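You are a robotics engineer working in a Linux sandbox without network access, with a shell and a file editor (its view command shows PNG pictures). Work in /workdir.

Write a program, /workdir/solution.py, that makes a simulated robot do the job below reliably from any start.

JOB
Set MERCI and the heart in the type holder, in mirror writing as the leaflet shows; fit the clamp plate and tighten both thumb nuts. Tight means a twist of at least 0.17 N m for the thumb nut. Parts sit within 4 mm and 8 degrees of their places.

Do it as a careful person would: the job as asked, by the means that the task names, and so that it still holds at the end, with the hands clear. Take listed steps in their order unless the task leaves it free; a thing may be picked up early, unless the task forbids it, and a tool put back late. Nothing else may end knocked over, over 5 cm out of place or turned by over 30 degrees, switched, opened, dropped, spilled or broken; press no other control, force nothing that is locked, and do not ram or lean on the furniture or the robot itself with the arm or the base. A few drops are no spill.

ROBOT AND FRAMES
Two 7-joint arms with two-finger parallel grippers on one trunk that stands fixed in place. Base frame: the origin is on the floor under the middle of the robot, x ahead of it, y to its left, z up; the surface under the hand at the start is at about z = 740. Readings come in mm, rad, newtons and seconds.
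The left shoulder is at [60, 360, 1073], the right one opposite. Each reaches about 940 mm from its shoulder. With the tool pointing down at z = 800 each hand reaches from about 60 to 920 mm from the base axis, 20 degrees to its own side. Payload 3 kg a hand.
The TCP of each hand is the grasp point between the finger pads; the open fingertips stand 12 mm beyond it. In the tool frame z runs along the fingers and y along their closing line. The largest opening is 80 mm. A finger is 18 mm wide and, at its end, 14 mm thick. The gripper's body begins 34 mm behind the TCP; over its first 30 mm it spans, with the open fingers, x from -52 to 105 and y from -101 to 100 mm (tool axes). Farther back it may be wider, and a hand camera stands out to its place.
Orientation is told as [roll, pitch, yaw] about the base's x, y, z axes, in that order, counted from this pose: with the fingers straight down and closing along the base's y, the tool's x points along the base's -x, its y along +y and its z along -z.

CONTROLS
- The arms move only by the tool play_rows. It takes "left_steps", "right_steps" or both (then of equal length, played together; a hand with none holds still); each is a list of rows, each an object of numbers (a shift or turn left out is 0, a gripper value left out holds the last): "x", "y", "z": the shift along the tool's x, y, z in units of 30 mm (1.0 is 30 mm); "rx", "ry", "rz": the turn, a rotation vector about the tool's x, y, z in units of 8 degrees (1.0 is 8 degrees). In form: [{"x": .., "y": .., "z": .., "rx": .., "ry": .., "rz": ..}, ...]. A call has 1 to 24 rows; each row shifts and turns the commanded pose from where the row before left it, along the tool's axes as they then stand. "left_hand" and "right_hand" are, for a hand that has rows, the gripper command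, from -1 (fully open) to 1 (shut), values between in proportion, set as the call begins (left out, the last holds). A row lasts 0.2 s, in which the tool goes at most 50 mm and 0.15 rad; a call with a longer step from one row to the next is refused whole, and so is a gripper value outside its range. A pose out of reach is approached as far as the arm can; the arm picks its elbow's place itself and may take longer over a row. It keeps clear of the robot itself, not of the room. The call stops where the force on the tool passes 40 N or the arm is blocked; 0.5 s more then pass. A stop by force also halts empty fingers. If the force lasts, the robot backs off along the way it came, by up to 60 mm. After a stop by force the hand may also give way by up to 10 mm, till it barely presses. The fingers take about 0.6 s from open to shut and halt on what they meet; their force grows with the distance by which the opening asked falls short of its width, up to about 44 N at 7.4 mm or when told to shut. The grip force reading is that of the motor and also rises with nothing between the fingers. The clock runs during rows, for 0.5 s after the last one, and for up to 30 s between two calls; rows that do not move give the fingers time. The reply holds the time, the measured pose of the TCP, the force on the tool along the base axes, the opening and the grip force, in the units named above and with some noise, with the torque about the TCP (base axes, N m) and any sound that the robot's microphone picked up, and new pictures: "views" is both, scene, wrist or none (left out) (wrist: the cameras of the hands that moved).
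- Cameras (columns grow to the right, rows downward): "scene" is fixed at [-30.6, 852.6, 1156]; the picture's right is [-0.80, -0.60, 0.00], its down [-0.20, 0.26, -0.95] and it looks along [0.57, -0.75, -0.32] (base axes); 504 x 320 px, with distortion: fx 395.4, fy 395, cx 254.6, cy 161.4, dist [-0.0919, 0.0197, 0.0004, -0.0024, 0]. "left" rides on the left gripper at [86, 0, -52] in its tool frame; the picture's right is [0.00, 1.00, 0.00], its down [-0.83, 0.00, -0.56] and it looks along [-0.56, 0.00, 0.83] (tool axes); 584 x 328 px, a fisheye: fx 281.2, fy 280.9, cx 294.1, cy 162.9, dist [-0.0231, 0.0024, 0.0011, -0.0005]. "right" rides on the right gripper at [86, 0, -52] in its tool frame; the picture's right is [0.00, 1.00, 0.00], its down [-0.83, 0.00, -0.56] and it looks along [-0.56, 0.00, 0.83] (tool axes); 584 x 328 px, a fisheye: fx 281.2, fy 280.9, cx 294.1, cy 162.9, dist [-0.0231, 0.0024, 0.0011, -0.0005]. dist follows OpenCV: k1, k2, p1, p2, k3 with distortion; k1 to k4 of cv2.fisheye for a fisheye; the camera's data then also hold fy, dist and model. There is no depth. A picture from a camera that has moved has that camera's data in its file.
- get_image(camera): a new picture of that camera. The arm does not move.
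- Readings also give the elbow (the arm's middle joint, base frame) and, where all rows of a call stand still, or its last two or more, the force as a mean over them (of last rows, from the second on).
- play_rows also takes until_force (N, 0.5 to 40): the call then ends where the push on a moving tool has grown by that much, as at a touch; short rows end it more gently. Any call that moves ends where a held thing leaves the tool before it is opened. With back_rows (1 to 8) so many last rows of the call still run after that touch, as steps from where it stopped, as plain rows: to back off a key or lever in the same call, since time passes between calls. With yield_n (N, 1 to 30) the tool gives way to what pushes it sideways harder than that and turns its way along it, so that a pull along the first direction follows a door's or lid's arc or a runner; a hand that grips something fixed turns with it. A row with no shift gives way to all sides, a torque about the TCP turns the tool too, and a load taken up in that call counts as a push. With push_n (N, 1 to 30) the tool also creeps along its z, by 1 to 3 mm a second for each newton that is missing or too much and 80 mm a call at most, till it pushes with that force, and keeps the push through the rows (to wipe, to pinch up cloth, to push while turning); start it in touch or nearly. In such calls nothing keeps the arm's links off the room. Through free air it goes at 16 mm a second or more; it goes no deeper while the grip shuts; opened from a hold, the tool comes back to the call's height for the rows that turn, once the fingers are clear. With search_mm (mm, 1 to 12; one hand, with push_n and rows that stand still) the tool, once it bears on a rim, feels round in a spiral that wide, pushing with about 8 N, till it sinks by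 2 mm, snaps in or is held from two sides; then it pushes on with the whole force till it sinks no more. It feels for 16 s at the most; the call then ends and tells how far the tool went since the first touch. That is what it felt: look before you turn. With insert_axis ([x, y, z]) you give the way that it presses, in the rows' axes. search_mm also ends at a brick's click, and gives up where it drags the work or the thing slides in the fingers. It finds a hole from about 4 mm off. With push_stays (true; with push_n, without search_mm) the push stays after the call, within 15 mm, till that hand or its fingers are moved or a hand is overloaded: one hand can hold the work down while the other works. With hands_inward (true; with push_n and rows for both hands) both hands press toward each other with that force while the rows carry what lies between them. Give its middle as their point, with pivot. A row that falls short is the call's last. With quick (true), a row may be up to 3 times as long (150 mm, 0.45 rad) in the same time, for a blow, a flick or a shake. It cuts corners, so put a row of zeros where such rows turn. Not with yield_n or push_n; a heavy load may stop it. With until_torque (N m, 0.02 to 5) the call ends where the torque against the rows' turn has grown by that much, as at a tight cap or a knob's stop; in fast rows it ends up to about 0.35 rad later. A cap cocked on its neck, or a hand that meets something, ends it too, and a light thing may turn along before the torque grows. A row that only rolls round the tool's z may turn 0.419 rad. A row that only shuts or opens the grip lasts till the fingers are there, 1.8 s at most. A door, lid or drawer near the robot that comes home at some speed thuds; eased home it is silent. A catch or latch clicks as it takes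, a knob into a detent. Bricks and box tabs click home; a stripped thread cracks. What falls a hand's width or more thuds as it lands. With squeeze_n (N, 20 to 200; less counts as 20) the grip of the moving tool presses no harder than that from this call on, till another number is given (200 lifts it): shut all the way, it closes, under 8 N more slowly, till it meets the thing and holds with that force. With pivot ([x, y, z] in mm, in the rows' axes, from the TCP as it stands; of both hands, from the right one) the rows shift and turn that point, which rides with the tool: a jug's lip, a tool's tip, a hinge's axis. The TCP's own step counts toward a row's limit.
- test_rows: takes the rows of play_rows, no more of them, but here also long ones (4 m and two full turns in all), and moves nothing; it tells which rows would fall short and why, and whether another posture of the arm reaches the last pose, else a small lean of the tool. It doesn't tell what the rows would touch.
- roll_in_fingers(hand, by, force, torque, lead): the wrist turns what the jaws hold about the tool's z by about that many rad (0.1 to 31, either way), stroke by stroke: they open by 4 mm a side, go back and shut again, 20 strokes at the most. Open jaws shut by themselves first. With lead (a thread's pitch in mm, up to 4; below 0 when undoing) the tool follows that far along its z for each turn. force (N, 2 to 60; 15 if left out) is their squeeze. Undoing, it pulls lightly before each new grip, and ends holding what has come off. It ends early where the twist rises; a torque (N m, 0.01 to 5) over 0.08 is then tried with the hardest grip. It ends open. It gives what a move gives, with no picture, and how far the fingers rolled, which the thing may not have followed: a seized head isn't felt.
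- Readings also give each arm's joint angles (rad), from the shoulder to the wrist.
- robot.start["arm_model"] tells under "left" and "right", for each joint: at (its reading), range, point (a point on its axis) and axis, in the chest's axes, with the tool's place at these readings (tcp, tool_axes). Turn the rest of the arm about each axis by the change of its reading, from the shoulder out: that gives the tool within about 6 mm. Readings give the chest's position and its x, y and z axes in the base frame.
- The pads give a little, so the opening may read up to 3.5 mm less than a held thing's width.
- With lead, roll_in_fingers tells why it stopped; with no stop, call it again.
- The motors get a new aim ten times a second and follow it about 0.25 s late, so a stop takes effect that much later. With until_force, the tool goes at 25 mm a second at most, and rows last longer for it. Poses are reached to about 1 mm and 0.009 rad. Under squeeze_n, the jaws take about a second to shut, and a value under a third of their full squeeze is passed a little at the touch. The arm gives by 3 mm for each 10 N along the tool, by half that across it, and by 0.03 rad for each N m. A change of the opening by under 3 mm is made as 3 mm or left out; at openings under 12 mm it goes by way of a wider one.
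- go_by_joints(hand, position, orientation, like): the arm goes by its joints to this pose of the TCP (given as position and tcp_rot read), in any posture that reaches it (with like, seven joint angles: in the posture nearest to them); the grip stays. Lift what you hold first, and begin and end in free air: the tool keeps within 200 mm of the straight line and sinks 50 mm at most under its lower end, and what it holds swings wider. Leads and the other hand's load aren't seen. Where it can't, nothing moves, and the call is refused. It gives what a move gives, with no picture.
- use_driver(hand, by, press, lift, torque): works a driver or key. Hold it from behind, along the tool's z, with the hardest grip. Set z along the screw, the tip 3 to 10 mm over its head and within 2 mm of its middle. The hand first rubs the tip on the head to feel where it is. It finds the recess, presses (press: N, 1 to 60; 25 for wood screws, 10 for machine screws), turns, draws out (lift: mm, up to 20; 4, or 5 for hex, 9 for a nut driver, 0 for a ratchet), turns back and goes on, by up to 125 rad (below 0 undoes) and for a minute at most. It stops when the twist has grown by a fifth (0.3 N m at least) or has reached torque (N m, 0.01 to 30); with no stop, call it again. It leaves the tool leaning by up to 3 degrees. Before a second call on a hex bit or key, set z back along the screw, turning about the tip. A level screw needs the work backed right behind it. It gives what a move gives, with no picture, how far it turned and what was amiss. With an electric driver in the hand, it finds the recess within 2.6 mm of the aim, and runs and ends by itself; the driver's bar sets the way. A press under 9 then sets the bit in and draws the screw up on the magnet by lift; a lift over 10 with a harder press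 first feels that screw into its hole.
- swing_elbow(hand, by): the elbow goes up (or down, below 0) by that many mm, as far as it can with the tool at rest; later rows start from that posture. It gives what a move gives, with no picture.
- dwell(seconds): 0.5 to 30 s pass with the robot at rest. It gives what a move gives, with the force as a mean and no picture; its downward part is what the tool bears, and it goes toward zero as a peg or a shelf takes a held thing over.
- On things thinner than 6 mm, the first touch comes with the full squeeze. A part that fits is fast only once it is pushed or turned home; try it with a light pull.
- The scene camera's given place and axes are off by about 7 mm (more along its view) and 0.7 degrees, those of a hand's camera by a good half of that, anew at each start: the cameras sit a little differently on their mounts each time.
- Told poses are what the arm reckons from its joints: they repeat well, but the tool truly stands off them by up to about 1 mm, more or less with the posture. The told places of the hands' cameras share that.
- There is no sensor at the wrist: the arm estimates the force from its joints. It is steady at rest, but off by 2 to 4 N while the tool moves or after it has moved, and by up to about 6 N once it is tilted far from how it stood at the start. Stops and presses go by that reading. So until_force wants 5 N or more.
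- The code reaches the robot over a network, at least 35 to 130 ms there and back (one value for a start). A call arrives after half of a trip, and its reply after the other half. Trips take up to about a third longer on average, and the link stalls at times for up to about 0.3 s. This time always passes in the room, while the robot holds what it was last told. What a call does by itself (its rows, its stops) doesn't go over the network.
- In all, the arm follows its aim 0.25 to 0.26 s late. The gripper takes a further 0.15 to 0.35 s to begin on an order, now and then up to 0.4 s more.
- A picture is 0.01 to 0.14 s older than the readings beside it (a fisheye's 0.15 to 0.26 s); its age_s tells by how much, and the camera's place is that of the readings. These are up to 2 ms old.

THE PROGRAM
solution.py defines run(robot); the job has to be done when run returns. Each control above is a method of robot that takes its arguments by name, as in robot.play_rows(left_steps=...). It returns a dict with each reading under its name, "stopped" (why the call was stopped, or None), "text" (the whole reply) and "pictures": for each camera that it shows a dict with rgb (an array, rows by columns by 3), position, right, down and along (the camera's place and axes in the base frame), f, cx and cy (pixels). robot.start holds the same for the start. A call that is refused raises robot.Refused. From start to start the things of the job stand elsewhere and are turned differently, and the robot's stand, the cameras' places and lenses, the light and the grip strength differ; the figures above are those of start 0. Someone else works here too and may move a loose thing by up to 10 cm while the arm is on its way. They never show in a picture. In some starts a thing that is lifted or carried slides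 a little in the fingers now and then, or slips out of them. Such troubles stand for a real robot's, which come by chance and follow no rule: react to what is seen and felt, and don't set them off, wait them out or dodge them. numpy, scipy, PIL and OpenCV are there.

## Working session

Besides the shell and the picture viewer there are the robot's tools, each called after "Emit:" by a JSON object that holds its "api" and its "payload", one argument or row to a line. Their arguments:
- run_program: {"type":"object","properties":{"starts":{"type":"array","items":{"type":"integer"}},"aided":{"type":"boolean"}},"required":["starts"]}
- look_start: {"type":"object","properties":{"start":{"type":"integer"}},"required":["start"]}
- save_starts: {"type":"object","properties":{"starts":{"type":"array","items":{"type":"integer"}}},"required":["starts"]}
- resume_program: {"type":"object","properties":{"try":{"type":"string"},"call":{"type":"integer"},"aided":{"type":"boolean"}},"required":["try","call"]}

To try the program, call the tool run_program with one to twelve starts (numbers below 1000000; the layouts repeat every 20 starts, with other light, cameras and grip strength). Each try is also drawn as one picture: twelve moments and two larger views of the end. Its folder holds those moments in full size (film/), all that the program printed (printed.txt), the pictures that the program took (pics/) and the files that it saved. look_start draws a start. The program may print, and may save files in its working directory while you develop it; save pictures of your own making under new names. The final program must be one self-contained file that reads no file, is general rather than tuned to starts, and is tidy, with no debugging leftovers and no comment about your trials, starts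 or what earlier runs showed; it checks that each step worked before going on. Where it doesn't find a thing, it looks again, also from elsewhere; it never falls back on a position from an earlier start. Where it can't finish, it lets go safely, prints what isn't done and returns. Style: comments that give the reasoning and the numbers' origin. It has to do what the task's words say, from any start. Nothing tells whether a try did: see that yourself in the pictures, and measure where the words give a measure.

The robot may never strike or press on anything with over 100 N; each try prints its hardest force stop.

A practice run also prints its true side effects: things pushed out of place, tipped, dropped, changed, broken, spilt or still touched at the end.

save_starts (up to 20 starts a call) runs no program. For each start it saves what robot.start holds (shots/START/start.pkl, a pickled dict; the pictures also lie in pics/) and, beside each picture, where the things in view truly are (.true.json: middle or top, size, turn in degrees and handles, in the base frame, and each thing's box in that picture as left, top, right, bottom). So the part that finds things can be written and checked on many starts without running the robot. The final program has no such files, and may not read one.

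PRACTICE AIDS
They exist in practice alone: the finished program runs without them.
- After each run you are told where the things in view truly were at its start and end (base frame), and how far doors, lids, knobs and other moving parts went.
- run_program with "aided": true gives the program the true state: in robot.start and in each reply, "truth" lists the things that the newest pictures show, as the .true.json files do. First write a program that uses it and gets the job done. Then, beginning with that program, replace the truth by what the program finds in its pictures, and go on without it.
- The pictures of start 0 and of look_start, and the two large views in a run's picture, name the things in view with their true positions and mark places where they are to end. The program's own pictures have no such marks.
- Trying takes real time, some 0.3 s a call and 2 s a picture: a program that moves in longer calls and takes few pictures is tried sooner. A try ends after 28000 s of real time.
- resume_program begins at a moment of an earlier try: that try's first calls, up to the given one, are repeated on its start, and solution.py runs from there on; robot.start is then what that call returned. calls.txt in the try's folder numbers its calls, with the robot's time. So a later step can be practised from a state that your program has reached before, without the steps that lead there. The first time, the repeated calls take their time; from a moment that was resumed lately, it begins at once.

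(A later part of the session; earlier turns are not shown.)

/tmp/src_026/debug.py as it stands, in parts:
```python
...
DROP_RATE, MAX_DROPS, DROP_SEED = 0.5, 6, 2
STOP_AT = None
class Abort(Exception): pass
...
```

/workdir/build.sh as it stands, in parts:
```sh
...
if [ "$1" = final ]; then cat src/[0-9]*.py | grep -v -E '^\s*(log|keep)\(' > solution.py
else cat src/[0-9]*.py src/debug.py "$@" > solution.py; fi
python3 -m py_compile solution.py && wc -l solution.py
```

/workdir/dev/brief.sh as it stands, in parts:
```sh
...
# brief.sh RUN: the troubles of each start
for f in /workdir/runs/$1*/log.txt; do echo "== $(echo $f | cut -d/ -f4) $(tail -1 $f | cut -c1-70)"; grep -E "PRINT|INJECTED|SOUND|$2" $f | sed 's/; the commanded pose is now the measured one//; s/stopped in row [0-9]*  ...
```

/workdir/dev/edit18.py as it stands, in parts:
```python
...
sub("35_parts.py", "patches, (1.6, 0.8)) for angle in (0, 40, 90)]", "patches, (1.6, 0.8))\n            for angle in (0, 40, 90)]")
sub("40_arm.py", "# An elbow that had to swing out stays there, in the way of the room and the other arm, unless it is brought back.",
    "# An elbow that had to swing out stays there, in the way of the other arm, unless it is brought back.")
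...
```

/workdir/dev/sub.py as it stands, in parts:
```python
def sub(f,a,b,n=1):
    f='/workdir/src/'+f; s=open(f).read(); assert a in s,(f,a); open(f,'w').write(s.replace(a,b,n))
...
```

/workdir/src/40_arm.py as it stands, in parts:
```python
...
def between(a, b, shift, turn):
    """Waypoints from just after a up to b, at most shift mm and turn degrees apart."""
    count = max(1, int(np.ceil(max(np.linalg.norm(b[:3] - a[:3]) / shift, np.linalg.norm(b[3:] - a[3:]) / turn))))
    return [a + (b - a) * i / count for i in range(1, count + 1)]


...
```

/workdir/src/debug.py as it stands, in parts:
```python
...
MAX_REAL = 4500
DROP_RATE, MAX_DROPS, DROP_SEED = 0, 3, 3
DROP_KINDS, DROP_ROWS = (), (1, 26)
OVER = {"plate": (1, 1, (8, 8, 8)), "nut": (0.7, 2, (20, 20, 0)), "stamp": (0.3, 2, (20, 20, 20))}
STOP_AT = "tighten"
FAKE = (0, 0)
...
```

Emit:
{"api": "run_program", "payload": {
  "starts": [84,87,88,89,90,91,92],
  "aided": true
}}

```text
start 84: the program ran to its end; ended at 1632 s after 912 calls; force stops 0; side effects: none; picture: runs/046_start84/film.png
truly, at the start (base frame, mm): type holder middle [463.0, 32.0, 757.0], turned -92.0 degrees; heart stamp middle [563.0, 159.0, 754.0], turned -125.0 degrees; letter i stamp middle [338.0, 53.0, 754.0], turned -115.0 degrees; letter c stamp middle [325.0, 255.0, 754.0], turned 89.0 degrees; letter r stamp middle [319.0, 191.0, 754.0], turned 171.0 degrees; letter e stamp middle [340.0, 10.0, 754.0], turned 136.0 degrees; letter m stamp middle [357.0, 432.0, 754.0], turned -18.0 degrees; clamp plate middle [386.0, -217.0, 756.0], turned -92.0 degrees; thumb nut middle [301.0, -133.0, 751.0], turned -47.0 degrees; thumb nut middle [495.0, -157.0, 746.0], turned -166.0 degrees; leaflet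 middle [752.0, -21.0, 873.0], turned -96.0 degrees; clamp rest middle [356.0, -217.0, 747.0], turned -92.0 degrees; letter l stamp middle [486.0, 259.0, 760.0], turned -90.0 degrees; letter a stamp middle [424.0, 311.0, 760.0], turned -90.0 degrees; type board middle [455.0, 285.0, 743.0], turned -90.0 degrees; small flower middle [434.0, 627.0, 758.0], turned -22.0 degrees
truly, at the end (base frame, mm): type holder middle [462.0, 29.0, 757.0], turned -92.0 degrees; heart stamp middle [412.0, 66.0, 766.0], turned -91.0 degrees; letter i stamp middle [412.0, 49.0, 766.0], turned -91.0 degrees; letter c stamp middle [411.0, 36.0, 766.0], turned -91.0 degrees; letter r stamp middle [410.0, 21.0, 766.0], turned -92.0 degrees; letter e stamp middle [410.0, 8.0, 766.0], turned -92.0 degrees; letter m stamp middle [410.0, -8.0, 766.0], turned -92.0 degrees; clamp plate middle [411.0, 29.0, 762.0], turned -92.0 degrees; thumb nut middle [409.0, -38.0, 776.0], turned -34.0 degrees; thumb nut middle [413.0, 98.0, 776.0], turned -176.0 degrees; letter l stamp middle [486.0, 259.0, 760.0], turned -90.0 degrees; type board middle [455.0, 285.0, 743.0], turned -90.0 degrees; clamp rest middle [356.0, -217.0, 747.0], turned -92.0 degrees; leaflet middle [752.0, -21.0, 873.0], turned -96.0 degrees; keychain bar middle [465.0, -770.0, 814.0], turned -90.0 degrees; new bead middle [428.0, -641.0, 757.0], turned -90.0 degrees
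Trying to set the stamp M: injected drop.
Trying to set the stamp M: no hand can take the M.
Trying to set the stamp M: the M is not where it was.
Trying to set the stamp M: the M is not where it was.
Trying to fit the clamp plate: injected drop.
Trying to fit the clamp plate: the plate has slid in the fingers.
Trying to fit the clamp plate: the plate had to be moved.
Trying to put thumb nut 1 on its stud: injected drop.
Trying to put thumb nut 1 on its stud: the robot refused a call (row 12 steps farther than a row can; nothing moved).
Trying to put thumb nut 1 on its stud: injected drop.
ABORTED

start 87: the program ran to its end; ended at 3047 s after 1260 calls; force stops 0; side effects: wj type e on the floor; picture: runs/046_start87/film.png
truly, at the start (base frame, mm): type holder middle [316.0, -73.0, 757.0], turned -86.0 degrees; heart stamp middle [517.0, 184.0, 754.0], turned 6.0 degrees; letter i stamp middle [441.0, 305.0, 745.0], turned 141.0 degrees; letter c stamp middle [465.0, 55.0, 754.0], turned 103.0 degrees; letter r stamp middle [481.0, -115.0, 754.0], turned 81.0 degrees; letter e stamp middle [276.0, 131.0, 760.0], turned -140.0 degrees; letter m stamp middle [492.0, 123.0, 754.0], turned -63.0 degrees; clamp plate middle [372.0, -304.0, 756.0], turned -69.0 degrees; thumb nut middle [524.0, -258.0, 746.0], turned -52.0 degrees; thumb nut middle [286.0, -348.0, 750.0], turned 100.0 degrees; leaflet middle [686.0, -111.0, 873.0], turned -94.0 degrees; twine reel middle [810.0, 300.0, 770.0], turned -20.0 degrees; twine reel middle [820.0, 420.0, 770.0], turned -60.0 degrees; clamp rest middle [344.0, -315.0, 747.0], turned -69.0 degrees; letter l stamp middle [365.0, 189.0, 760.0], turned -101.0 degrees; twine reel middle [820.0,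 -470.0, 770.0], turned 20.0 degrees
truly, at the end (base frame, mm): type holder middle [316.0, -74.0, 757.0], turned -86.0 degrees; heart stamp middle [517.0, 184.0, 754.0], turned 6.0 degrees; letter i stamp middle [441.0, 305.0, 745.0], turned 141.0 degrees; letter c stamp middle [465.0, 55.0, 754.0], turned 103.0 degrees; letter r stamp middle [481.0, -115.0, 754.0], turned 81.0 degrees; letter m stamp middle [269.0, -115.0, 767.0], turned -85.0 degrees; clamp plate middle [372.0, -304.0, 756.0], turned -69.0 degrees; thumb nut middle [524.0, -258.0, 746.0], turned -52.0 degrees; thumb nut middle [286.0, -348.0, 750.0], turned 100.0 degrees; end knob middle [378.0, -687.0, 755.0], turned -90.0 degrees; small bead middle [378.0, -633.0, 754.0], turned -90.0 degrees; new bead middle [378.0, -741.0, 757.0], turned -90.0 degrees; cracked bead middle [432.0, -687.0, 757.0], turned -90.0 degrees; small bead middle [432.0, -633.0, 754.0], turned -90.0 degrees; small bead middle [378.0, -579.0, 754.0], turned -90.0 degrees; large bead middle [432.0, -741.0, 757.0], turned -90.0 degrees
Trying to set the stamp E: injected drop.
Trying to set the stamp E: not all stamps and nuts were found.
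Trying to set the stamp E: not all stamps and nuts were found.
Trying to set the stamp E: not all stamps and nuts were found.
Trying to set the stamp E: the left arm did not get where it was sent.
Trying to set the stamp E: not all stamps and nuts were found.
Trying to set the stamp E: not all stamps and nuts were found.
Trying to set the stamp E: not all stamps and nuts were found.
Trying to set the stamp E: not all stamps and nuts were found.
Trying to set the stamp E: not all stamps and nuts were found.
Not done: set the stamp E; set the stamp R; set the stamp C; set the stamp I; set the stamp heart; fit the clamp plate; put thumb nut 1 on its stud; put thumb nut 2 on its stud; tighten thumb nut 1; tighten thumb nut 2.

start 88: the program ran to its end; ended at 1488 s after 933 calls; force stops 0; side effects: none; picture: runs/046_start88/film.png
truly, at the start (base frame, mm): type holder middle [486.0, -122.0, 757.0], turned 78.0 degrees; heart stamp middle [407.0, 131.0, 754.0], turned -68.0 degrees; letter i stamp middle [461.0, 128.0, 754.0], turned 86.0 degrees; letter c stamp middle [659.0, 61.0, 754.0], turned -33.0 degrees; letter r stamp middle [632.0, -44.0, 754.0], turned -152.0 degrees; letter e stamp middle [430.0, 181.0, 754.0], turned -5.0 degrees; letter m stamp middle [664.0, 122.0, 754.0], turned -103.0 degrees; clamp plate middle [650.0, -347.0, 756.0], turned -87.0 degrees; thumb nut middle [505.0, -297.0, 746.0], turned 173.0 degrees; thumb nut middle [572.0, -419.0, 751.0], turned 106.0 degrees; clamp rest middle [620.0, -348.0, 747.0], turned -87.0 degrees; letter a stamp middle [524.0, 161.0, 760.0], turned -90.0 degrees; letter l stamp middle [586.0, 109.0, 760.0], turned -90.0 degrees; type board middle [555.0, 135.0, 743.0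], turned -90.0 degrees; small flower middle [468.0, 443.0, 758.0], turned -56.0 degrees; small flower middle [534.0, 476.0, 758.0], turned -22.0 degrees
truly, at the end (base frame, mm): type holder middle [489.0, -122.0, 757.0], turned 78.0 degrees; heart stamp middle [531.0, -167.0, 766.0], turned 77.0 degrees; letter i stamp middle [534.0, -151.0, 766.0], turned 78.0 degrees; letter c stamp middle [537.0, -138.0, 766.0], turned 78.0 degrees; letter r stamp middle [540.0, -124.0, 766.0], turned 78.0 degrees; letter e stamp middle [543.0, -111.0, 766.0], turned 78.0 degrees; letter m stamp middle [546.0, -95.0, 766.0], turned 78.0 degrees; clamp plate middle [538.0, -133.0, 762.0], turned -102.0 degrees; thumb nut middle [524.0, -199.0, 776.0], turned -87.0 degrees; thumb nut middle [552.0, -66.0, 776.0], turned 94.0 degrees; clamp rest middle [620.0, -348.0, 747.0], turned -87.0 degrees; letter l stamp middle [586.0, 109.0, 760.0], turned -90.0 degrees; leaflet middle [847.0, -67.0, 873.0], turned -102.0 degrees; type board middle [555.0, 135.0, 743.0], turned -90.0 degrees; letter a stamp middle [524.0, 161.0, 760.0], turned -90.0 degrees; small flower middle [467.0, 575.0, 758.0], turned -90.0 degrees
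Trying to set the stamp M: injected drop.
Trying to set the stamp E: injected drop.
Trying to fit the clamp plate: injected drop.
Trying to fit the clamp plate: the right arm was stopped in row 3 (right hand): the held thing left the tool; the commanded pose is now the measured one.
Trying to fit the clamp plate: the left arm was stopped in row 3 (left hand): the held thing left the tool; the commanded pose is now the measured one.
Trying to fit the clamp plate: the plate is not where it was.
Trying to fit the clamp plate: the plate is not where it was.
Trying to fit the clamp plate: the fingers met something on their way to the plate.
Trying to fit the clamp plate: the right arm was stopped in row 3 (right hand): the held thing left the tool; the commanded pose is now the measured one.
Trying to fit the clamp plate: the left arm was stopped in row 3 (left hand): the held thing left the tool; the commanded pose is now the measured one.
Trying to fit the clamp plate: the plate had to be moved.
Trying to put thumb nut 2 on its stud: injected drop.
Trying to put thumb nut 1 on its stud: injected drop.
ABORTED

start 89: the program ran to its end; ended at 1564 s after 920 calls; force stops 0; side effects: none; picture: runs/046_start89/film.png
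truly, at the start (base frame, mm): type holder middle [485.0, 63.0, 757.0], turned -176.0 degrees; heart stamp middle [614.0, 191.0, 754.0], turned -3.0 degrees; letter i stamp middle [375.0, 267.0, 754.0], turned 3.0 degrees; letter c stamp middle [532.0, 284.0, 760.0], turned -146.0 degrees; letter r stamp middle [380.0, 396.0, 754.0], turned -149.0 degrees; letter e stamp middle [455.0, 415.0, 760.0], turned -77.0 degrees; letter m stamp middle [597.0, 413.0, 754.0], turned -75.0 degrees; clamp plate middle [525.0, -137.0, 756.0], turned -93.0 degrees; thumb nut middle [405.0, -282.0, 746.0], turned -103.0 degrees; thumb nut middle [623.0, -168.0, 746.0], turned -172.0 degrees; letter a stamp middle [467.0, 366.0, 760.0], turned -88.0 degrees; letter l stamp middle [530.0, 316.0, 760.0], turned -88.0 degrees; type board middle [498.0, 341.0, 743.0], turned -88.0 degrees; clamp rest middle [495.0, -136.0, 747.0], turned -93.0 degrees; small flower middle [418.0, 643.0, 758.0], turned -56.0 degrees; leaflet middle [774.0, 147.0, 873.0], turned -94.0 degrees
truly, at the end (base frame, mm): type holder middle [483.0, 63.0, 757.0], turned -176.0 degrees; heart stamp middle [515.0, 115.0, 766.0], turned -177.0 degrees; letter i stamp middle [499.0, 114.0, 766.0], turned 3.0 degrees; letter c stamp middle [486.0, 114.0, 766.0], turned -177.0 degrees; letter r stamp middle [471.0, 113.0, 766.0], turned -177.0 degrees; letter e stamp middle [458.0, 112.0, 766.0], turned -177.0 degrees; letter m stamp middle [442.0, 111.0, 766.0], turned -176.0 degrees; clamp plate middle [480.0, 113.0, 762.0], turned -177.0 degrees; thumb nut middle [548.0, 118.0, 776.0], turned -108.0 degrees; thumb nut middle [412.0, 109.0, 776.0], turned 53.0 degrees; letter l stamp middle [530.0, 316.0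, 760.0], turned -88.0 degrees; leaflet middle [774.0, 147.0, 873.0], turned -94.0 degrees; type board middle [498.0, 341.0, 743.0], turned -88.0 degrees; letter a stamp middle [467.0, 366.0, 760.0], turned -88.0 degrees; clamp rest middle [495.0, -136.0, 747.0], turned -93.0 degrees; small flower middle [418.0, 643.0, 758.0], turned -56.0 degrees
Trying to set the stamp C: injected drop.
Trying to set the stamp C: injected drop.
Trying to set the stamp heart: the left arm was stopped in row 4 (left hand): the held thing left the tool; the commanded pose is now the measured one.
Trying to fit the clamp plate: injected drop.
Trying to fit the clamp plate: the plate had to be moved.
Trying to fit the clamp plate: the right arm was stopped in row 5 (right hand): the held thing left the tool; the commanded pose is now the measured one.
Trying to put thumb nut 1 on its stud: the right arm was stopped in row 4 (right hand): the held thing left the tool; the commanded pose is now the measured one.
Trying to put thumb nut 1 on its stud: injected drop.
Trying to put thumb nut 1 on its stud: the right arm was stopped in row 2 (right hand): the held thing left the tool; the commanded pose is now the measured one.
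Trying to put thumb nut 1 on its stud: injected drop.
ABORTED

start 90: the program ran to its end; ended at 1811 s after 1000 calls; force stops 0; side effects: none; picture: runs/046_start90/film.png
truly, at the start (base frame, mm): type holder middle [424.0, 84.0, 757.0], turned -162.0 degrees; heart stamp middle [565.0, 393.0, 754.0], turned 73.0 degrees; letter i stamp middle [395.0, 211.0, 754.0], turned -43.0 degrees; letter c stamp middle [517.0, 220.0, 754.0], turned -30.0 degrees; letter r stamp middle [301.0, 355.0, 754.0], turned 80.0 degrees; letter e stamp middle [494.0, 306.0, 754.0], turned 79.0 degrees; letter m stamp middle [283.0, 258.0, 754.0], turned 48.0 degrees; clamp plate middle [413.0, -131.0, 756.0], turned -94.0 degrees; thumb nut middle [511.0, -81.0, 746.0], turned -180.0 degrees; thumb nut middle [252.0, -229.0, 746.0], turned -43.0 degrees; leaflet middle [716.0, 91.0, 873.0], turned -110.0 degrees; letter a stamp middle [374.0, 361.0, 760.0], turned -90.0 degrees; letter l stamp middle [436.0, 309.0, 760.0], turned -90.0 degrees; type board middle [405.0, 335.0, 743.0], turned -90.0 degrees; small flower middle [384.0, 677.0, 758.0], turned -22.0 degrees; clamp rest middle [383.0, -129.0, 747.0], turned -94.0 degrees
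truly, at the end (base frame, mm): type holder middle [421.0, 68.0, 757.0], turned -167.0 degrees; heart stamp middle [445.0, 125.0, 766.0], turned -167.0 degrees; letter i stamp middle [429.0, 121.0, 766.0], turned 13.0 degrees; letter c stamp middle [416.0, 119.0, 766.0], turned -167.0 degrees; letter r stamp middle [402.0, 116.0, 766.0], turned -167.0 degrees; letter e stamp middle [389.0, 113.0, 766.0], turned -167.0 degrees; letter m stamp middle [373.0, 109.0, 766.0], turned -167.0 degrees; clamp plate middle [410.0, 118.0, 762.0], turned -167.0 degrees; thumb nut middle [344.0, 103.0, 776.0], turned 179.0 degrees; thumb nut middle [476.0, 132.0, 776.0], turned 175.0 degrees; letter l stamp middle [436.0, 309.0, 760.0], turned -90.0 degrees; type board middle [405.0, 335.0, 743.0], turned -90.0 degrees; leaflet middle [716.0, 91.0, 873.0], turned -110.0 degrees; letter a stamp middle [374.0, 361.0, 760.0], turned -90.0 degrees; clamp rest middle [383.0, -129.0, 747.0], turned -94.0 degrees; keychain bar middle [415.0, -720.0, 814.0], turned -90.0 degrees
Trying to set the stamp M: not all stamps and nuts were found.
Trying to set the stamp M: injected drop.
Trying to set the stamp M: injected drop.
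Trying to fit the clamp plate: the plate is not where it was.
Trying to fit the clamp plate: injected drop.
Trying to fit the clamp plate: the fingers did not get the plate.
Trying to fit the clamp plate: the plate had to be moved.
Trying to put thumb nut 1 on its stud: injected drop.
Trying to put thumb nut 1 on its stud: injected drop.
Trying to put thumb nut 2 on its stud: the left arm did not get where it was sent.
ABORTED

start 91: the program ran to its end; ended at 1326 s after 778 calls; force stops 0; side effects: none; picture: runs/046_start91/film.png
truly, at the start (base frame, mm): type holder middle [559.0, 84.0, 757.0], turned 12.0 degrees; heart stamp middle [387.0, 122.0, 754.0], turned -39.0 degrees; letter i stamp middle [360.0, -11.0, 754.0], turned -54.0 degrees; letter c stamp middle [584.0, 336.0, 754.0], turned 89.0 degrees; letter r stamp middle [386.0, 320.0, 754.0], turned 37.0 degrees; letter e stamp middle [467.0, 282.0, 760.0], turned 172.0 degrees; letter m stamp middle [641.0, 408.0, 754.0], turned 166.0 degrees; clamp plate middle [593.0, -164.0, 756.0], turned -86.0 degrees; thumb nut middle [412.0, -42.0, 746.0], turned 142.0 degrees; thumb nut middle [552.0, -266.0, 750.0], turned 90.0 degrees; clamp rest middle [563.0, -166.0, 747.0], turned -86.0 degrees; letter a stamp middle [455.0, 331.0, 760.0], turned -87.0 degrees; letter l stamp middle [520.0, 282.0, 760.0], turned -87.0 degrees; type board middle [487.0, 307.0, 743.0], turned -87.0 degrees; leaflet middle [804.0, 88.0, 873.0], turned -85.0 degrees; small flower middle [417.0, 643.0, 758.0], turned -56.0 degrees
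truly, at the end (base frame, mm): type holder middle [556.0, 80.0, 757.0], turned 12.0 degrees; heart stamp middle [531.0, 24.0, 766.0], turned 12.0 degrees; letter i stamp middle [548.0, 27.0, 766.0], turned 12.0 degrees; letter c stamp middle [561.0, 30.0, 766.0], turned 12.0 degrees; letter r stamp middle [575.0, 33.0, 766.0], turned 12.0 degrees; letter e stamp middle [588.0, 36.0, 766.0], turned 12.0 degrees; letter m stamp middle [604.0, 39.0, 766.0], turned 12.0 degrees; clamp plate middle [567.0, 31.0, 762.0], turned -168.0 degrees; thumb nut middle [633.0, 45.0, 776.0], turned 150.0 degrees; thumb nut middle [500.0, 17.0, 776.0], turned -151.0 degrees; clamp rest middle [563.0, -166.0, 747.0], turned -86.0 degrees; letter l stamp middle [520.0, 282.0, 760.0], turned -87.0 degrees; type board middle [487.0, 307.0, 743.0], turned -87.0 degrees; leaflet middle [804.0, 88.0, 873.0], turned -85.0 degrees; letter a stamp middle [455.0, 331.0, 760.0], turned -87.0 degrees; keychain bar middle [515.0, -720.0, 814.0], turned -90.0 degrees
Trying to set the stamp M: injected drop.
Trying to set the stamp M: not all stamps and nuts were found.
Trying to set the stamp M: injected drop.
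Trying to set the stamp M: the M is not where it was.
Trying to fit the clamp plate: injected drop.
Trying to fit the clamp plate: the plate had to be moved.
Trying to put thumb nut 1 on its stud: injected drop.
Trying to put thumb nut 1 on its stud: the right arm was stopped in row 4 (right hand): the held thing left the tool; the commanded pose is now the measured one.
ABORTED

start 92: the program ran to its end; ended at 1875 s after 999 calls; force stops 0; side effects: none; picture: runs/046_start92/film.png
truly, at the start (base frame, mm): type holder middle [332.0, 72.0, 757.0], turned 93.0 degrees; heart stamp middle [390.0, 432.0, 754.0], turned -30.0 degrees; letter i stamp middle [298.0, 268.0, 754.0], turned -37.0 degrees; letter c stamp middle [555.0, 238.0, 754.0], turned -112.0 degrees; letter r stamp middle [453.0, 41.0, 754.0], turned -9.0 degrees; letter e stamp middle [384.0, 479.0, 754.0], turned -156.0 degrees; letter m stamp middle [247.0, -72.0, 754.0], turned 126.0 degrees; clamp plate middle [433.0, -133.0, 756.0], turned -85.0 degrees; thumb nut middle [271.0, -213.0, 746.0], turned -9.0 degrees; thumb nut middle [521.0, -243.0, 746.0], turned 161.0 degrees; leaflet middle [685.0, -67.0, 873.0], turned -96.0 degrees; letter l stamp middle [436.0, 259.0, 760.0], turned -90.0 degrees; type board middle [405.0, 285.0, 743.0], turned -90.0 degrees; letter a stamp middle [374.0, 311.0, 760.0], turned -90.0 degrees; clamp rest middle [404.0, -136.0, 747.0], turned -85.0 degrees; twine reel middle [820.0, -370.0, 770.0], turned 20.0 degrees
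truly, at the end (base frame, mm): type holder middle [333.0, 73.0, 757.0], turned 94.0 degrees; heart stamp middle [385.0, 41.0, 766.0], turned 95.0 degrees; letter i stamp middle [384.0, 57.0, 766.0], turned -87.0 degrees; letter c stamp middle [383.0, 71.0, 766.0], turned 93.0 degrees; letter r stamp middle [383.0, 85.0, 766.0], turned 93.0 degrees; letter e stamp middle [382.0, 99.0, 766.0], turned 93.0 degrees; letter m stamp middle [381.0, 114.0, 766.0], turned 93.0 degrees; clamp plate middle [383.0, 76.0, 762.0], turned -87.0 degrees; thumb nut middle [388.0, 9.0, 776.0], turned -72.0 degrees; thumb nut middle [379.0, 145.0, 776.0], turned 164.0 degrees; clamp rest middle [403.0, -136.0, 747.0], turned -85.0 degrees; letter l stamp middle [436.0, 259.0, 760.0], turned -90.0 degrees; type board middle [405.0, 285.0, 743.0], turned -90.0 degrees; leaflet middle [685.0, -67.0, 873.0], turned -96.0 degrees; letter a stamp middle [374.0, 311.0, 760.0], turned -90.0 degrees; keychain bar middle [415.0, -770.0, 814.0], turned -90.0 degrees
Trying to set the stamp R: injected drop.
Trying to set the stamp R: injected drop.
Trying to fit the clamp plate: injected drop.
Trying to fit the clamp plate: the plate has slid in the fingers.
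Trying to fit the clamp plate: the plate had to be moved.
Trying to fit the clamp plate: the left arm was stopped in row 11 (left hand): the held thing left the tool; the commanded pose is now the measured one.
Trying to fit the clamp plate: the plate had to be moved.
Trying to fit the clamp plate: the right arm was stopped in row 6 (right hand): the held thing left the tool; the commanded pose is now the measured one.
Trying to put thumb nut 1 on its stud: injected drop.
Trying to put thumb nut 1 on its stud: injected drop.
Trying to put thumb nut 2 on its stud: no hand can take the nut.
Trying to put thumb nut 2 on its stud: the fingers met something on their way to the nut.
ABORTED
```

```bash
cd /workdir && grep -B12 "refused a call" runs/046_start84/log.txt | cut -c1-220; echo; awk '/INJECTED DROP plate/{f=1} /STEP put/{f=0} f' runs/046_start88/log.txt | grep -E "PRINT|INJECTED|SOUND|plan|last look|bump|grip|hold p| plate 0" | grep -v "in place\|STEP\|  test" | sed 's/; the commanded pose is now the measured one//; s/stopped in row [0-9]* (.* hand): //' | cut -c1-190 | awk '!($3=="plate" && $4<0.5)' | head -70
```

```text
 699  1265 hold nut 0.68 [-0.5 0.0 0.0 0.0 0.0 -0.0] 23.40
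 702  1269 INJECTED DROP nut over [-9.1 5.1 -0.0]
 703  1270 PRINT Trying to put thumb nut 1 on its stud: injected drop.
 737  1315 find holder 0.78 1.00 [410.8 29.3 740.0] -92.21
 737  1315 in place plate 0.85 0.00 [0.1 -0.4 -0.0 -0.0 -0.0 0.4]
 737  1315 in place nut 1 0.26 0.00 [-0.1 -0.1 -0.5 0.0 -0.0 -0.0]
 737  1315 in place nut 2 0.39 0.00 [0.0 0.1 -0.6 -0.0 -0.0 0.0]
 743  1328 swing right [416.0 -34.7 829.8 180.0 -14.9 -0.0] [291.9 -370.8 1303.0] [197.7 -244.3 1345.6]
 747  1337 unwind right [340.1 -670.2 1119.7 -20.0 -0.0 0.0] [-12.2 -4.6 3.4 23.8 1.6 11.9 -6.3]
 750  1344 examine [418.0 -35.0 767.0] nut True 0.89 0.88 0.90 [417.2 -33.0 776.4] 58.24 39.36
 750  1344 STEP put thumb nut 1 on its stud
 750  1344 plan nut {'fine': True} left [421.9 -32.7 785.9 -99.4 -39.2 -29.6] [406.8 -42.4 786.5 -112.2 -10.0 0.0] [3.5 0.0 15.5]
 753  1350 PRINT Trying to put thumb nut 1 on its stud: the robot refused a call (row 12 steps farther than a row can; nothing moved).

 304   488 INJECTED DROP plate over [0.7 4.7 -1.9]
 305   489 PRINT Trying to fit the clamp plate: injected drop.
 343   544 plate 0.65 [538.0 -131.0 754.0] [530.4 -130.0 775.4] 46.80
 347   551 plate 0.70 [526.0 -128.0 781.0] [530.6 -129.9 774.6] 46.93
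 351   558 plate 0.70 [541.0 -134.0 740.0] [531.1 -129.4 774.8] 46.54
 351   558 plan plate {'cramped': True} right [540.4 -131.6 792.7 77.1 -0.2 -6.5] [781.3 -528.0 771.4 -30.0 0.0 0.0] [0.0 19.5 7.9]
 354   568 last look plate True 0.84 0.00 0.00 [-0.0 0.2 -0.0 0.0 0.0 -0.2]
 357   573 grip 10.10 10.87 [-0.1 0.4 1.9 0.1 -0.3 0.1]
 358   574 PRINT Trying to fit the clamp plate: the right arm was the held thing left the tool.
 396   626 plate 0.64 [538.0 -131.0 754.0] [532.5 -129.9 774.9] 46.73
 400   632 plate 0.67 [526.0 -131.0 781.0] [532.5 -130.0 775.4] 47.36
 404   639 plate 0.70 [544.0 -134.0 740.0] [532.6 -129.7 774.9] 46.82
 404   639 plan plate {'cramped': True} left [541.8 -131.6 792.8 -101.7 0.2 6.8] [705.5 331.0 771.4 -90.0 0.0 0.0] [0.0 19.5 7.9]
 409   655 last look plate True 0.84 0.00 0.00 [1.7 0.7 -0.0 0.0 -0.0 -0.0]
 412   659 grip 10.10 10.87 [-0.8 -0.5 1.7 -0.0 -0.0 -0.0]
 413   661 PRINT Trying to fit the clamp plate: the left arm was the held thing left the tool.
 451   715 plate 0.63 [538.0 -134.0 754.0] [533.6 -130.4 775.1] 46.64
 455   722 plate 0.66 [529.0 -131.0 781.0] [533.4 -130.5 775.1] 47.20
 459   729 plate 0.70 [544.0 -134.0 740.0] [533.7 -130.4 774.7] 46.71
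 459   729 plan plate {'cramped': True} right [549.2 -103.0 792.7 78.1 -0.2 -6.7] [782.0 -486.3 771.4 120.0 0.0 0.0] [-30.0 19.5 7.9]
 462   740 last look plate True 0.79 0.00 0.00 [-4.5 0.5 -0.0 0.0 -0.0 -0.3]
 462   740 PRINT Trying to fit the clamp plate: the plate is not where it was.
 499   792 plate 0.63 [538.0 -134.0 754.0] [533.3 -130.5 775.0] 46.85
 503   800 plate 0.65 [529.0 -128.0 781.0] [533.4 -130.3 775.2] 47.24
 507   807 plate 0.69 [544.0 -134.0 740.0] [533.9 -130.3 774.8] 46.47
 507   807 plan plate {'cramped': True} right [549.3 -102.9 792.7 78.2 -0.1 -6.5] [782.0 -486.3 771.4 120.0 0.0 0.0] [-30.0 19.5 7.9]
 510   818 last look plate True 0.81 0.00 0.00 [-4.1 0.4 -0.0 0.0 -0.0 -0.2]
 510   818 PRINT Trying to fit the clamp plate: the plate is not where it was.
 547   869 plate 0.62 [541.0 -131.0 754.0] [533.5 -130.0 775.1] 46.95
 551   876 plate 0.67 [526.0 -134.0 781.0] [533.7 -130.2 775.2] 47.31
 555   883 plate 0.64 [547.0 -131.0 740.0] [533.3 -130.3 774.9] 46.85
 555   883 plan plate {'cramped': True} left [544.5 -101.8 797.0 -87.1 26.5 30.9] [708.1 361.0 766.3 -90.0 30.0 0.0] [-30.0 19.1 13.8]
 560   898 last look plate True 0.73 0.00 0.00 [-0.8 -0.3 -0.0 0.0 -0.0 -0.7]
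 563   902 bump [-1.6 0.8 3.9 0.0 0.1 0.0] [0.9 0.9 0.1]
 563   902 PRINT Trying to fit the clamp plate: the fingers met something on their way to the plate.
 600   956 plate 0.63 [538.0 -134.0 754.0] [533.4 -130.6 775.1] 46.92
 604   963 plate 0.67 [529.0 -131.0 781.0] [533.3 -130.6 775.3] 47.25
 608   970 plate 0.70 [544.0 -137.0 740.0] [533.5 -130.4 775.1] 46.73
 608   970 plan plate {'cramped': True} right [548.9 -103.0 793.0 78.2 -0.2 -6.7] [782.0 -486.3 771.4 120.0 0.0 0.0] [-30.0 19.5 7.9]
 611   981 last look plate True 0.82 0.00 0.00 [-3.6 0.6 0.0 0.0 -0.0 -0.2]
 614   986 grip 10.10 10.87 [-0.2 0.3 1.2 0.1 0.1 0.1]
 615   987 PRINT Trying to fit the clamp plate: the right arm was the held thing left the tool.
 653  1041 plate 0.63 [541.0 -134.0 754.0] [534.5 -130.8 774.8] 46.85
 657  1048 plate 0.68 [529.0 -128.0 781.0] [534.3 -131.0 775.1] 46.97
 661  1055 plate 0.68 [544.0 -137.0 740.0] [534.4 -131.0 775.0] 46.65
 661  1055 plan plate {'cramped': True} left [537.4 -162.3 792.8 -101.7 0.3 7.0] [705.5 301.0 771.4 -90.0 0.0 0.0] [30.0 19.5 7.9]
 667  1073 last look plate True 0.83 0.00 0.00 [2.4 1.3 -0.0 0.0 -0.0 -0.2]
 670  1078 grip 10.30 10.87 [0.9 -0.5 1.7 -0.0 -0.0 0.0]
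 671  1079 PRINT Trying to fit the clamp plate: the left arm was the held thing left the tool.
 710  1136 plate 0.67 [538.0 -131.0 754.0] [530.0 -128.8 775.1] 46.81
 714  1143 plate 0.71 [523.0 -134.0 781.0] [529.4 -129.4 775.5] 47.28
 718  1150 plate 0.69 [544.0 -134.0 740.0] [530.1 -129.2 775.1] 46.54
 718  1150 plan plate {'cramped': True} left [534.0 -130.2 797.2 -83.5 26.7 30.9] [708.1 331.0 766.3 -90.0 30.0 0.0] [0.0 19.1 13.8]
 724  1167 last look plate True 0.69 0.00 0.00 [-0.8 0.3 0.0 0.0 -0.0 0.3]
 727  1172 grip 10.30 11.11 [-1.0 -0.9 1.2 0.0 0.0 0.0]
 729  1174 hold plate 0.95 [-1.1 -0.0 1.0 -0.5 -0.4 1.1] 10.30
 731  1180 hold plate 1.00 [-0.1 0.0 -0.1 0.0 0.1 0.0] 10.30
 735  1185 PRINT Trying to fit the clamp plate: the plate had to be moved.
 775  1247 plate 0.93 [691.0 328.0 740.0] [694.9 331.2 742.5] 0.00
 775  1247 plan plate {'fine': True} left [694.9 331.2 753.0 -90.0 -0.0 -0.0] [538.3 -132.9 772.5 -102.1 0.0 -0.0] [0.0 0.0 13.0]
 778  1253 last look plate True 0.99 0.00 0.00 [0.2 0.7 -0.0 -0.0 -0.0 0.1]
 781  1260 grip 39.60 40.00 [0.4 0.8 0.5 -0.3 0.2 -0.1]
 783  1262 hold plate 0.71 [-0.7 0.0 0.9 0.0 -0.3 -0.2] 39.60
 785  1268 hold plate 0.68 [0.0 0.0 -0.0 0.0 -0.0 0.0] 39.60
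```

```bash
cd /workdir/dev && cat > e7.py <<'EOF'
from sub import *
sub('40_arm.py','''    count = max(1, int(np.ceil(max(np.linalg.norm(b[:3] - a[:3]) / shift, np.linalg.norm(b[3:] - a[3:]) / turn))))
''','''    yaw, pitch, roll = np.abs(b[3:] - a[3:])
    count = max(1, int(np.ceil(max(np.linalg.norm(b[:3] - a[:3]) / shift, np.hypot(yaw + roll, pitch) / turn))))
''')
sub('debug.py','OVER = {"plate": (1, 1, (8, 8, 8)), "nut": (0.7, 2, (20, 20, 0)), "stamp": (0.3, 2, (20, 20, 20))}','OVER = {}')
sub('debug.py','STOP_AT = "tighten"','STOP_AT = None')
sub('debug.py','DROP_RATE, MAX_DROPS, DROP_SEED = 0, 3, 3','DROP_RATE, MAX_DROPS, DROP_SEED = 0.3, 3, 4')
EOF
python3 e7.py; cd ..; ./build.sh; rm -rf /tmp/src_046; cp -r src /tmp/src_046; for s in 84 92; do grep -B7 -A3 "no hand can" runs/046_start$s/log.txt | cut -c1-200; done;  awk '$1>=100 && $1<=330' runs/046_start84/log.txt | grep -v "in place" | cut -c1-200 | head -40
```

```text
2341 solution.py
 141   256 neighbour I True 0.77 0.96 0.95 [-0.6 -1.4 0.0]
 149   274 swing right [354.4 14.2 804.7 150.0 -15.0 0.0] [307.1 -357.0 1285.9] [179.5 -219.3 1342.4]
 150   276 examine [364.0 19.0 750.0] M False 0.85 0.83 0.81 [356.9 15.5 748.5] -105.51 91.83
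 152   285 unwind right [339.9 -670.1 1120.0 -20.0 0.0 -0.0] [-11.1 -4.4 2.4 23.8 1.1 11.9 -5.8]
 161   309 examine [304.0 7.0 750.0] E True 0.86 0.91 0.85 [304.0 10.1 746.0] -160.26 90.00
 170   331 examine [341.0 8.7 753.8] M True 0.78 0.84 0.67 [354.8 16.8 751.9] -103.77 92.26
 170   331 STEP set the stamp M
 170   331 PRINT Trying to set the stamp M: no hand can take the M.
 174   367 unwind left [340.1 670.1 1120.1 20.0 0.0 0.1] [-12.0 -4.6 3.2 23.8 1.5 12.0 -6.1]
 205   407 find holder 0.68 1.02 [410.8 33.6 740.0] -92.41
 205   407 in place M 0.00 0.35 [0.6 -2.7 0.0 0.0 -0.0 -10.6]
 804  1406 hold nut 0.70 [-0.1 -0.0 0.0 0.0 0.0 0.0] 23.80
 806  1408 hold nut 0.64 [-0.4 0.1 0.0 0.0 0.0 -0.0] 23.80
 806  1408 holder 0.67 [0.0 -0.1 -0.0 0.0 0.0 -0.1]
 809  1413 press nut 6 4.00 -1.05 [-0.6 -0.2 -1.0] [2.3 -0.9 -3.8]
 811  1416 holder 0.62 [-0.3 2.2 -0.0 0.0 0.0 -2.1]
 811  1416 in place nut 1 0.70 0.00 [0.1 0.3 4.8 -0.0 0.0 0.0]
 811  1416 STEP put thumb nut 2 on its stud
 811  1416 PRINT Trying to put thumb nut 2 on its stud: no hand can take the nut.
 814  1451 swing left [340.1 670.1 1119.9 20.0 0.1 0.0] [-118.1 540.9 1279.0] [21.7 317.9 1394.5]
 815  1452 unwind left [340.1 670.1 1119.9 20.0 0.1 0.0] [-28.4 7.8 22.3 23.4 -6.0 13.8 0.3]
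 846  1498 find holder 0.70 0.79 [382.2 76.9 740.0] 93.65
 102   205 INJECTED DROP M over [-7.4 -13.9 -16.7]
 103   206 PRINT Trying to set the stamp M: injected drop.
 137   249 find holder 0.69 0.97 [411.6 34.0 740.0] -92.26
 139   254 neighbour E False 0.67 0.37 0.75 [8.5 7.6 0.0]
 141   256 neighbour I True 0.77 0.96 0.95 [-0.6 -1.4 0.0]
 149   274 swing right [354.4 14.2 804.7 150.0 -15.0 0.0] [307.1 -357.0 1285.9] [179.5 -219.3 1342.4]
 150   276 examine [364.0 19.0 750.0] M False 0.85 0.83 0.81 [356.9 15.5 748.5] -105.51 91.83
 152   285 unwind right [339.9 -670.1 1120.0 -20.0 0.0 -0.0] [-11.1 -4.4 2.4 23.8 1.1 11.9 -5.8]
 161   309 examine [304.0 7.0 750.0] E True 0.86 0.91 0.85 [304.0 10.1 746.0] -160.26 90.00
 170   331 examine [341.0 8.7 753.8] M True 0.78 0.84 0.67 [354.8 16.8 751.9] -103.77 92.26
 170   331 STEP set the stamp M
 170   331 PRINT Trying to set the stamp M: no hand can take the M.
 174   367 unwind left [340.1 670.1 1120.1 20.0 0.0 0.1] [-12.0 -4.6 3.2 23.8 1.5 12.0 -6.1]
 205   407 find holder 0.68 1.02 [410.8 33.6 740.0] -92.41
 207   412 neighbour I True 0.79 0.97 0.94 [-1.0 -1.2 0.0]
 209   414 neighbour E True 0.92 0.00 0.84 [-1.6 -1.0 0.0]
 217   432 swing right [354.3 14.8 804.5 149.9 -15.0 0.0] [308.9 -357.9 1284.2] [179.5 -218.9 1342.2]
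 218   434 examine [355.0 13.0 750.0] M True 0.78 0.80 0.68 [354.4 15.3 752.0] -105.11 92.67
 218   434 STEP set the stamp M
 218   434 plan M {'cramped': False} right [351.5 15.8 760.9 165.1 -7.3 -1.7] [505.8 -54.8 761.0 150.0 -10.0 -0.0] [0.0 9.0 16.2]
 221   455 last look M True 0.91 0.00 0.61 [-0.1 -0.3 -5.6 0.0 -1.6 0.1]
 221   455 PRINT Trying to set the stamp M: the M is not where it was.
 225   464 unwind right [339.7 -670.1 1119.8 -20.0 -0.0 0.1] [-8.9 -4.3 0.4 23.9 0.2 11.9 -5.1]
 256   504 find holder 0.63 0.99 [411.1 33.5 740.0] -92.40
 258   509 neighbour I True 0.77 0.97 0.83 [-1.2 -0.6 0.0]
 260   511 neighbour E True 0.93 0.00 0.84 [-1.8 -1.4 0.0]
 268   528 swing right [354.2 14.5 804.6 150.0 -15.0 0.0] [309.0 -358.0 1284.1] [179.5 -219.1 1342.2]
 269   530 examine [355.0 16.0 750.0] M True 0.75 0.82 0.68 [353.8 15.4 751.9] -104.94 92.11
 269   530 STEP set the stamp M
 269   530 plan M {'cramped': False} right [351.1 16.0 759.3 165.1 0.1 -0.5] [505.8 -54.8 759.5 150.0 -2.0 -0.0] [0.0 7.5 16.2]
 272   548 last look M True 0.90 0.00 0.59 [-0.2 -0.3 -6.8 0.0 -1.6 0.1]
 272   548 PRINT Trying to set the stamp M: the M is not where it was.
 276   555 unwind right [340.1 -669.9 1120.1 -20.0 -0.0 0.0] [-5.1 -4.5 -2.9 23.9 -1.3 11.9 -3.7]
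 307   593 find holder 0.63 0.98 [411.2 34.2 740.0] -92.41
 309   597 neighbour I True 0.77 0.96 0.88 [-0.4 -1.2 0.0]
 311   599 neighbour E True 0.92 0.00 0.86 [-1.8 -1.0 0.0]
 319   617 swing right [354.7 14.3 804.8 150.0 -15.0 0.0] [309.1 -359.1 1283.8] [179.6 -219.3 1342.3]
 320   619 examine [355.0 16.0 750.0] M True 0.76 0.82 0.64 [353.9 15.5 751.9] -105.17 91.54
 320   619 STEP set the stamp M
 320   619 plan M {'cramped': False} right [360.3 13.6 763.6 165.1 -32.5 -0.6] [508.1 105.5 763.5 150.0 -34.0 -0.0] [0.0 11.5 6.8]
```

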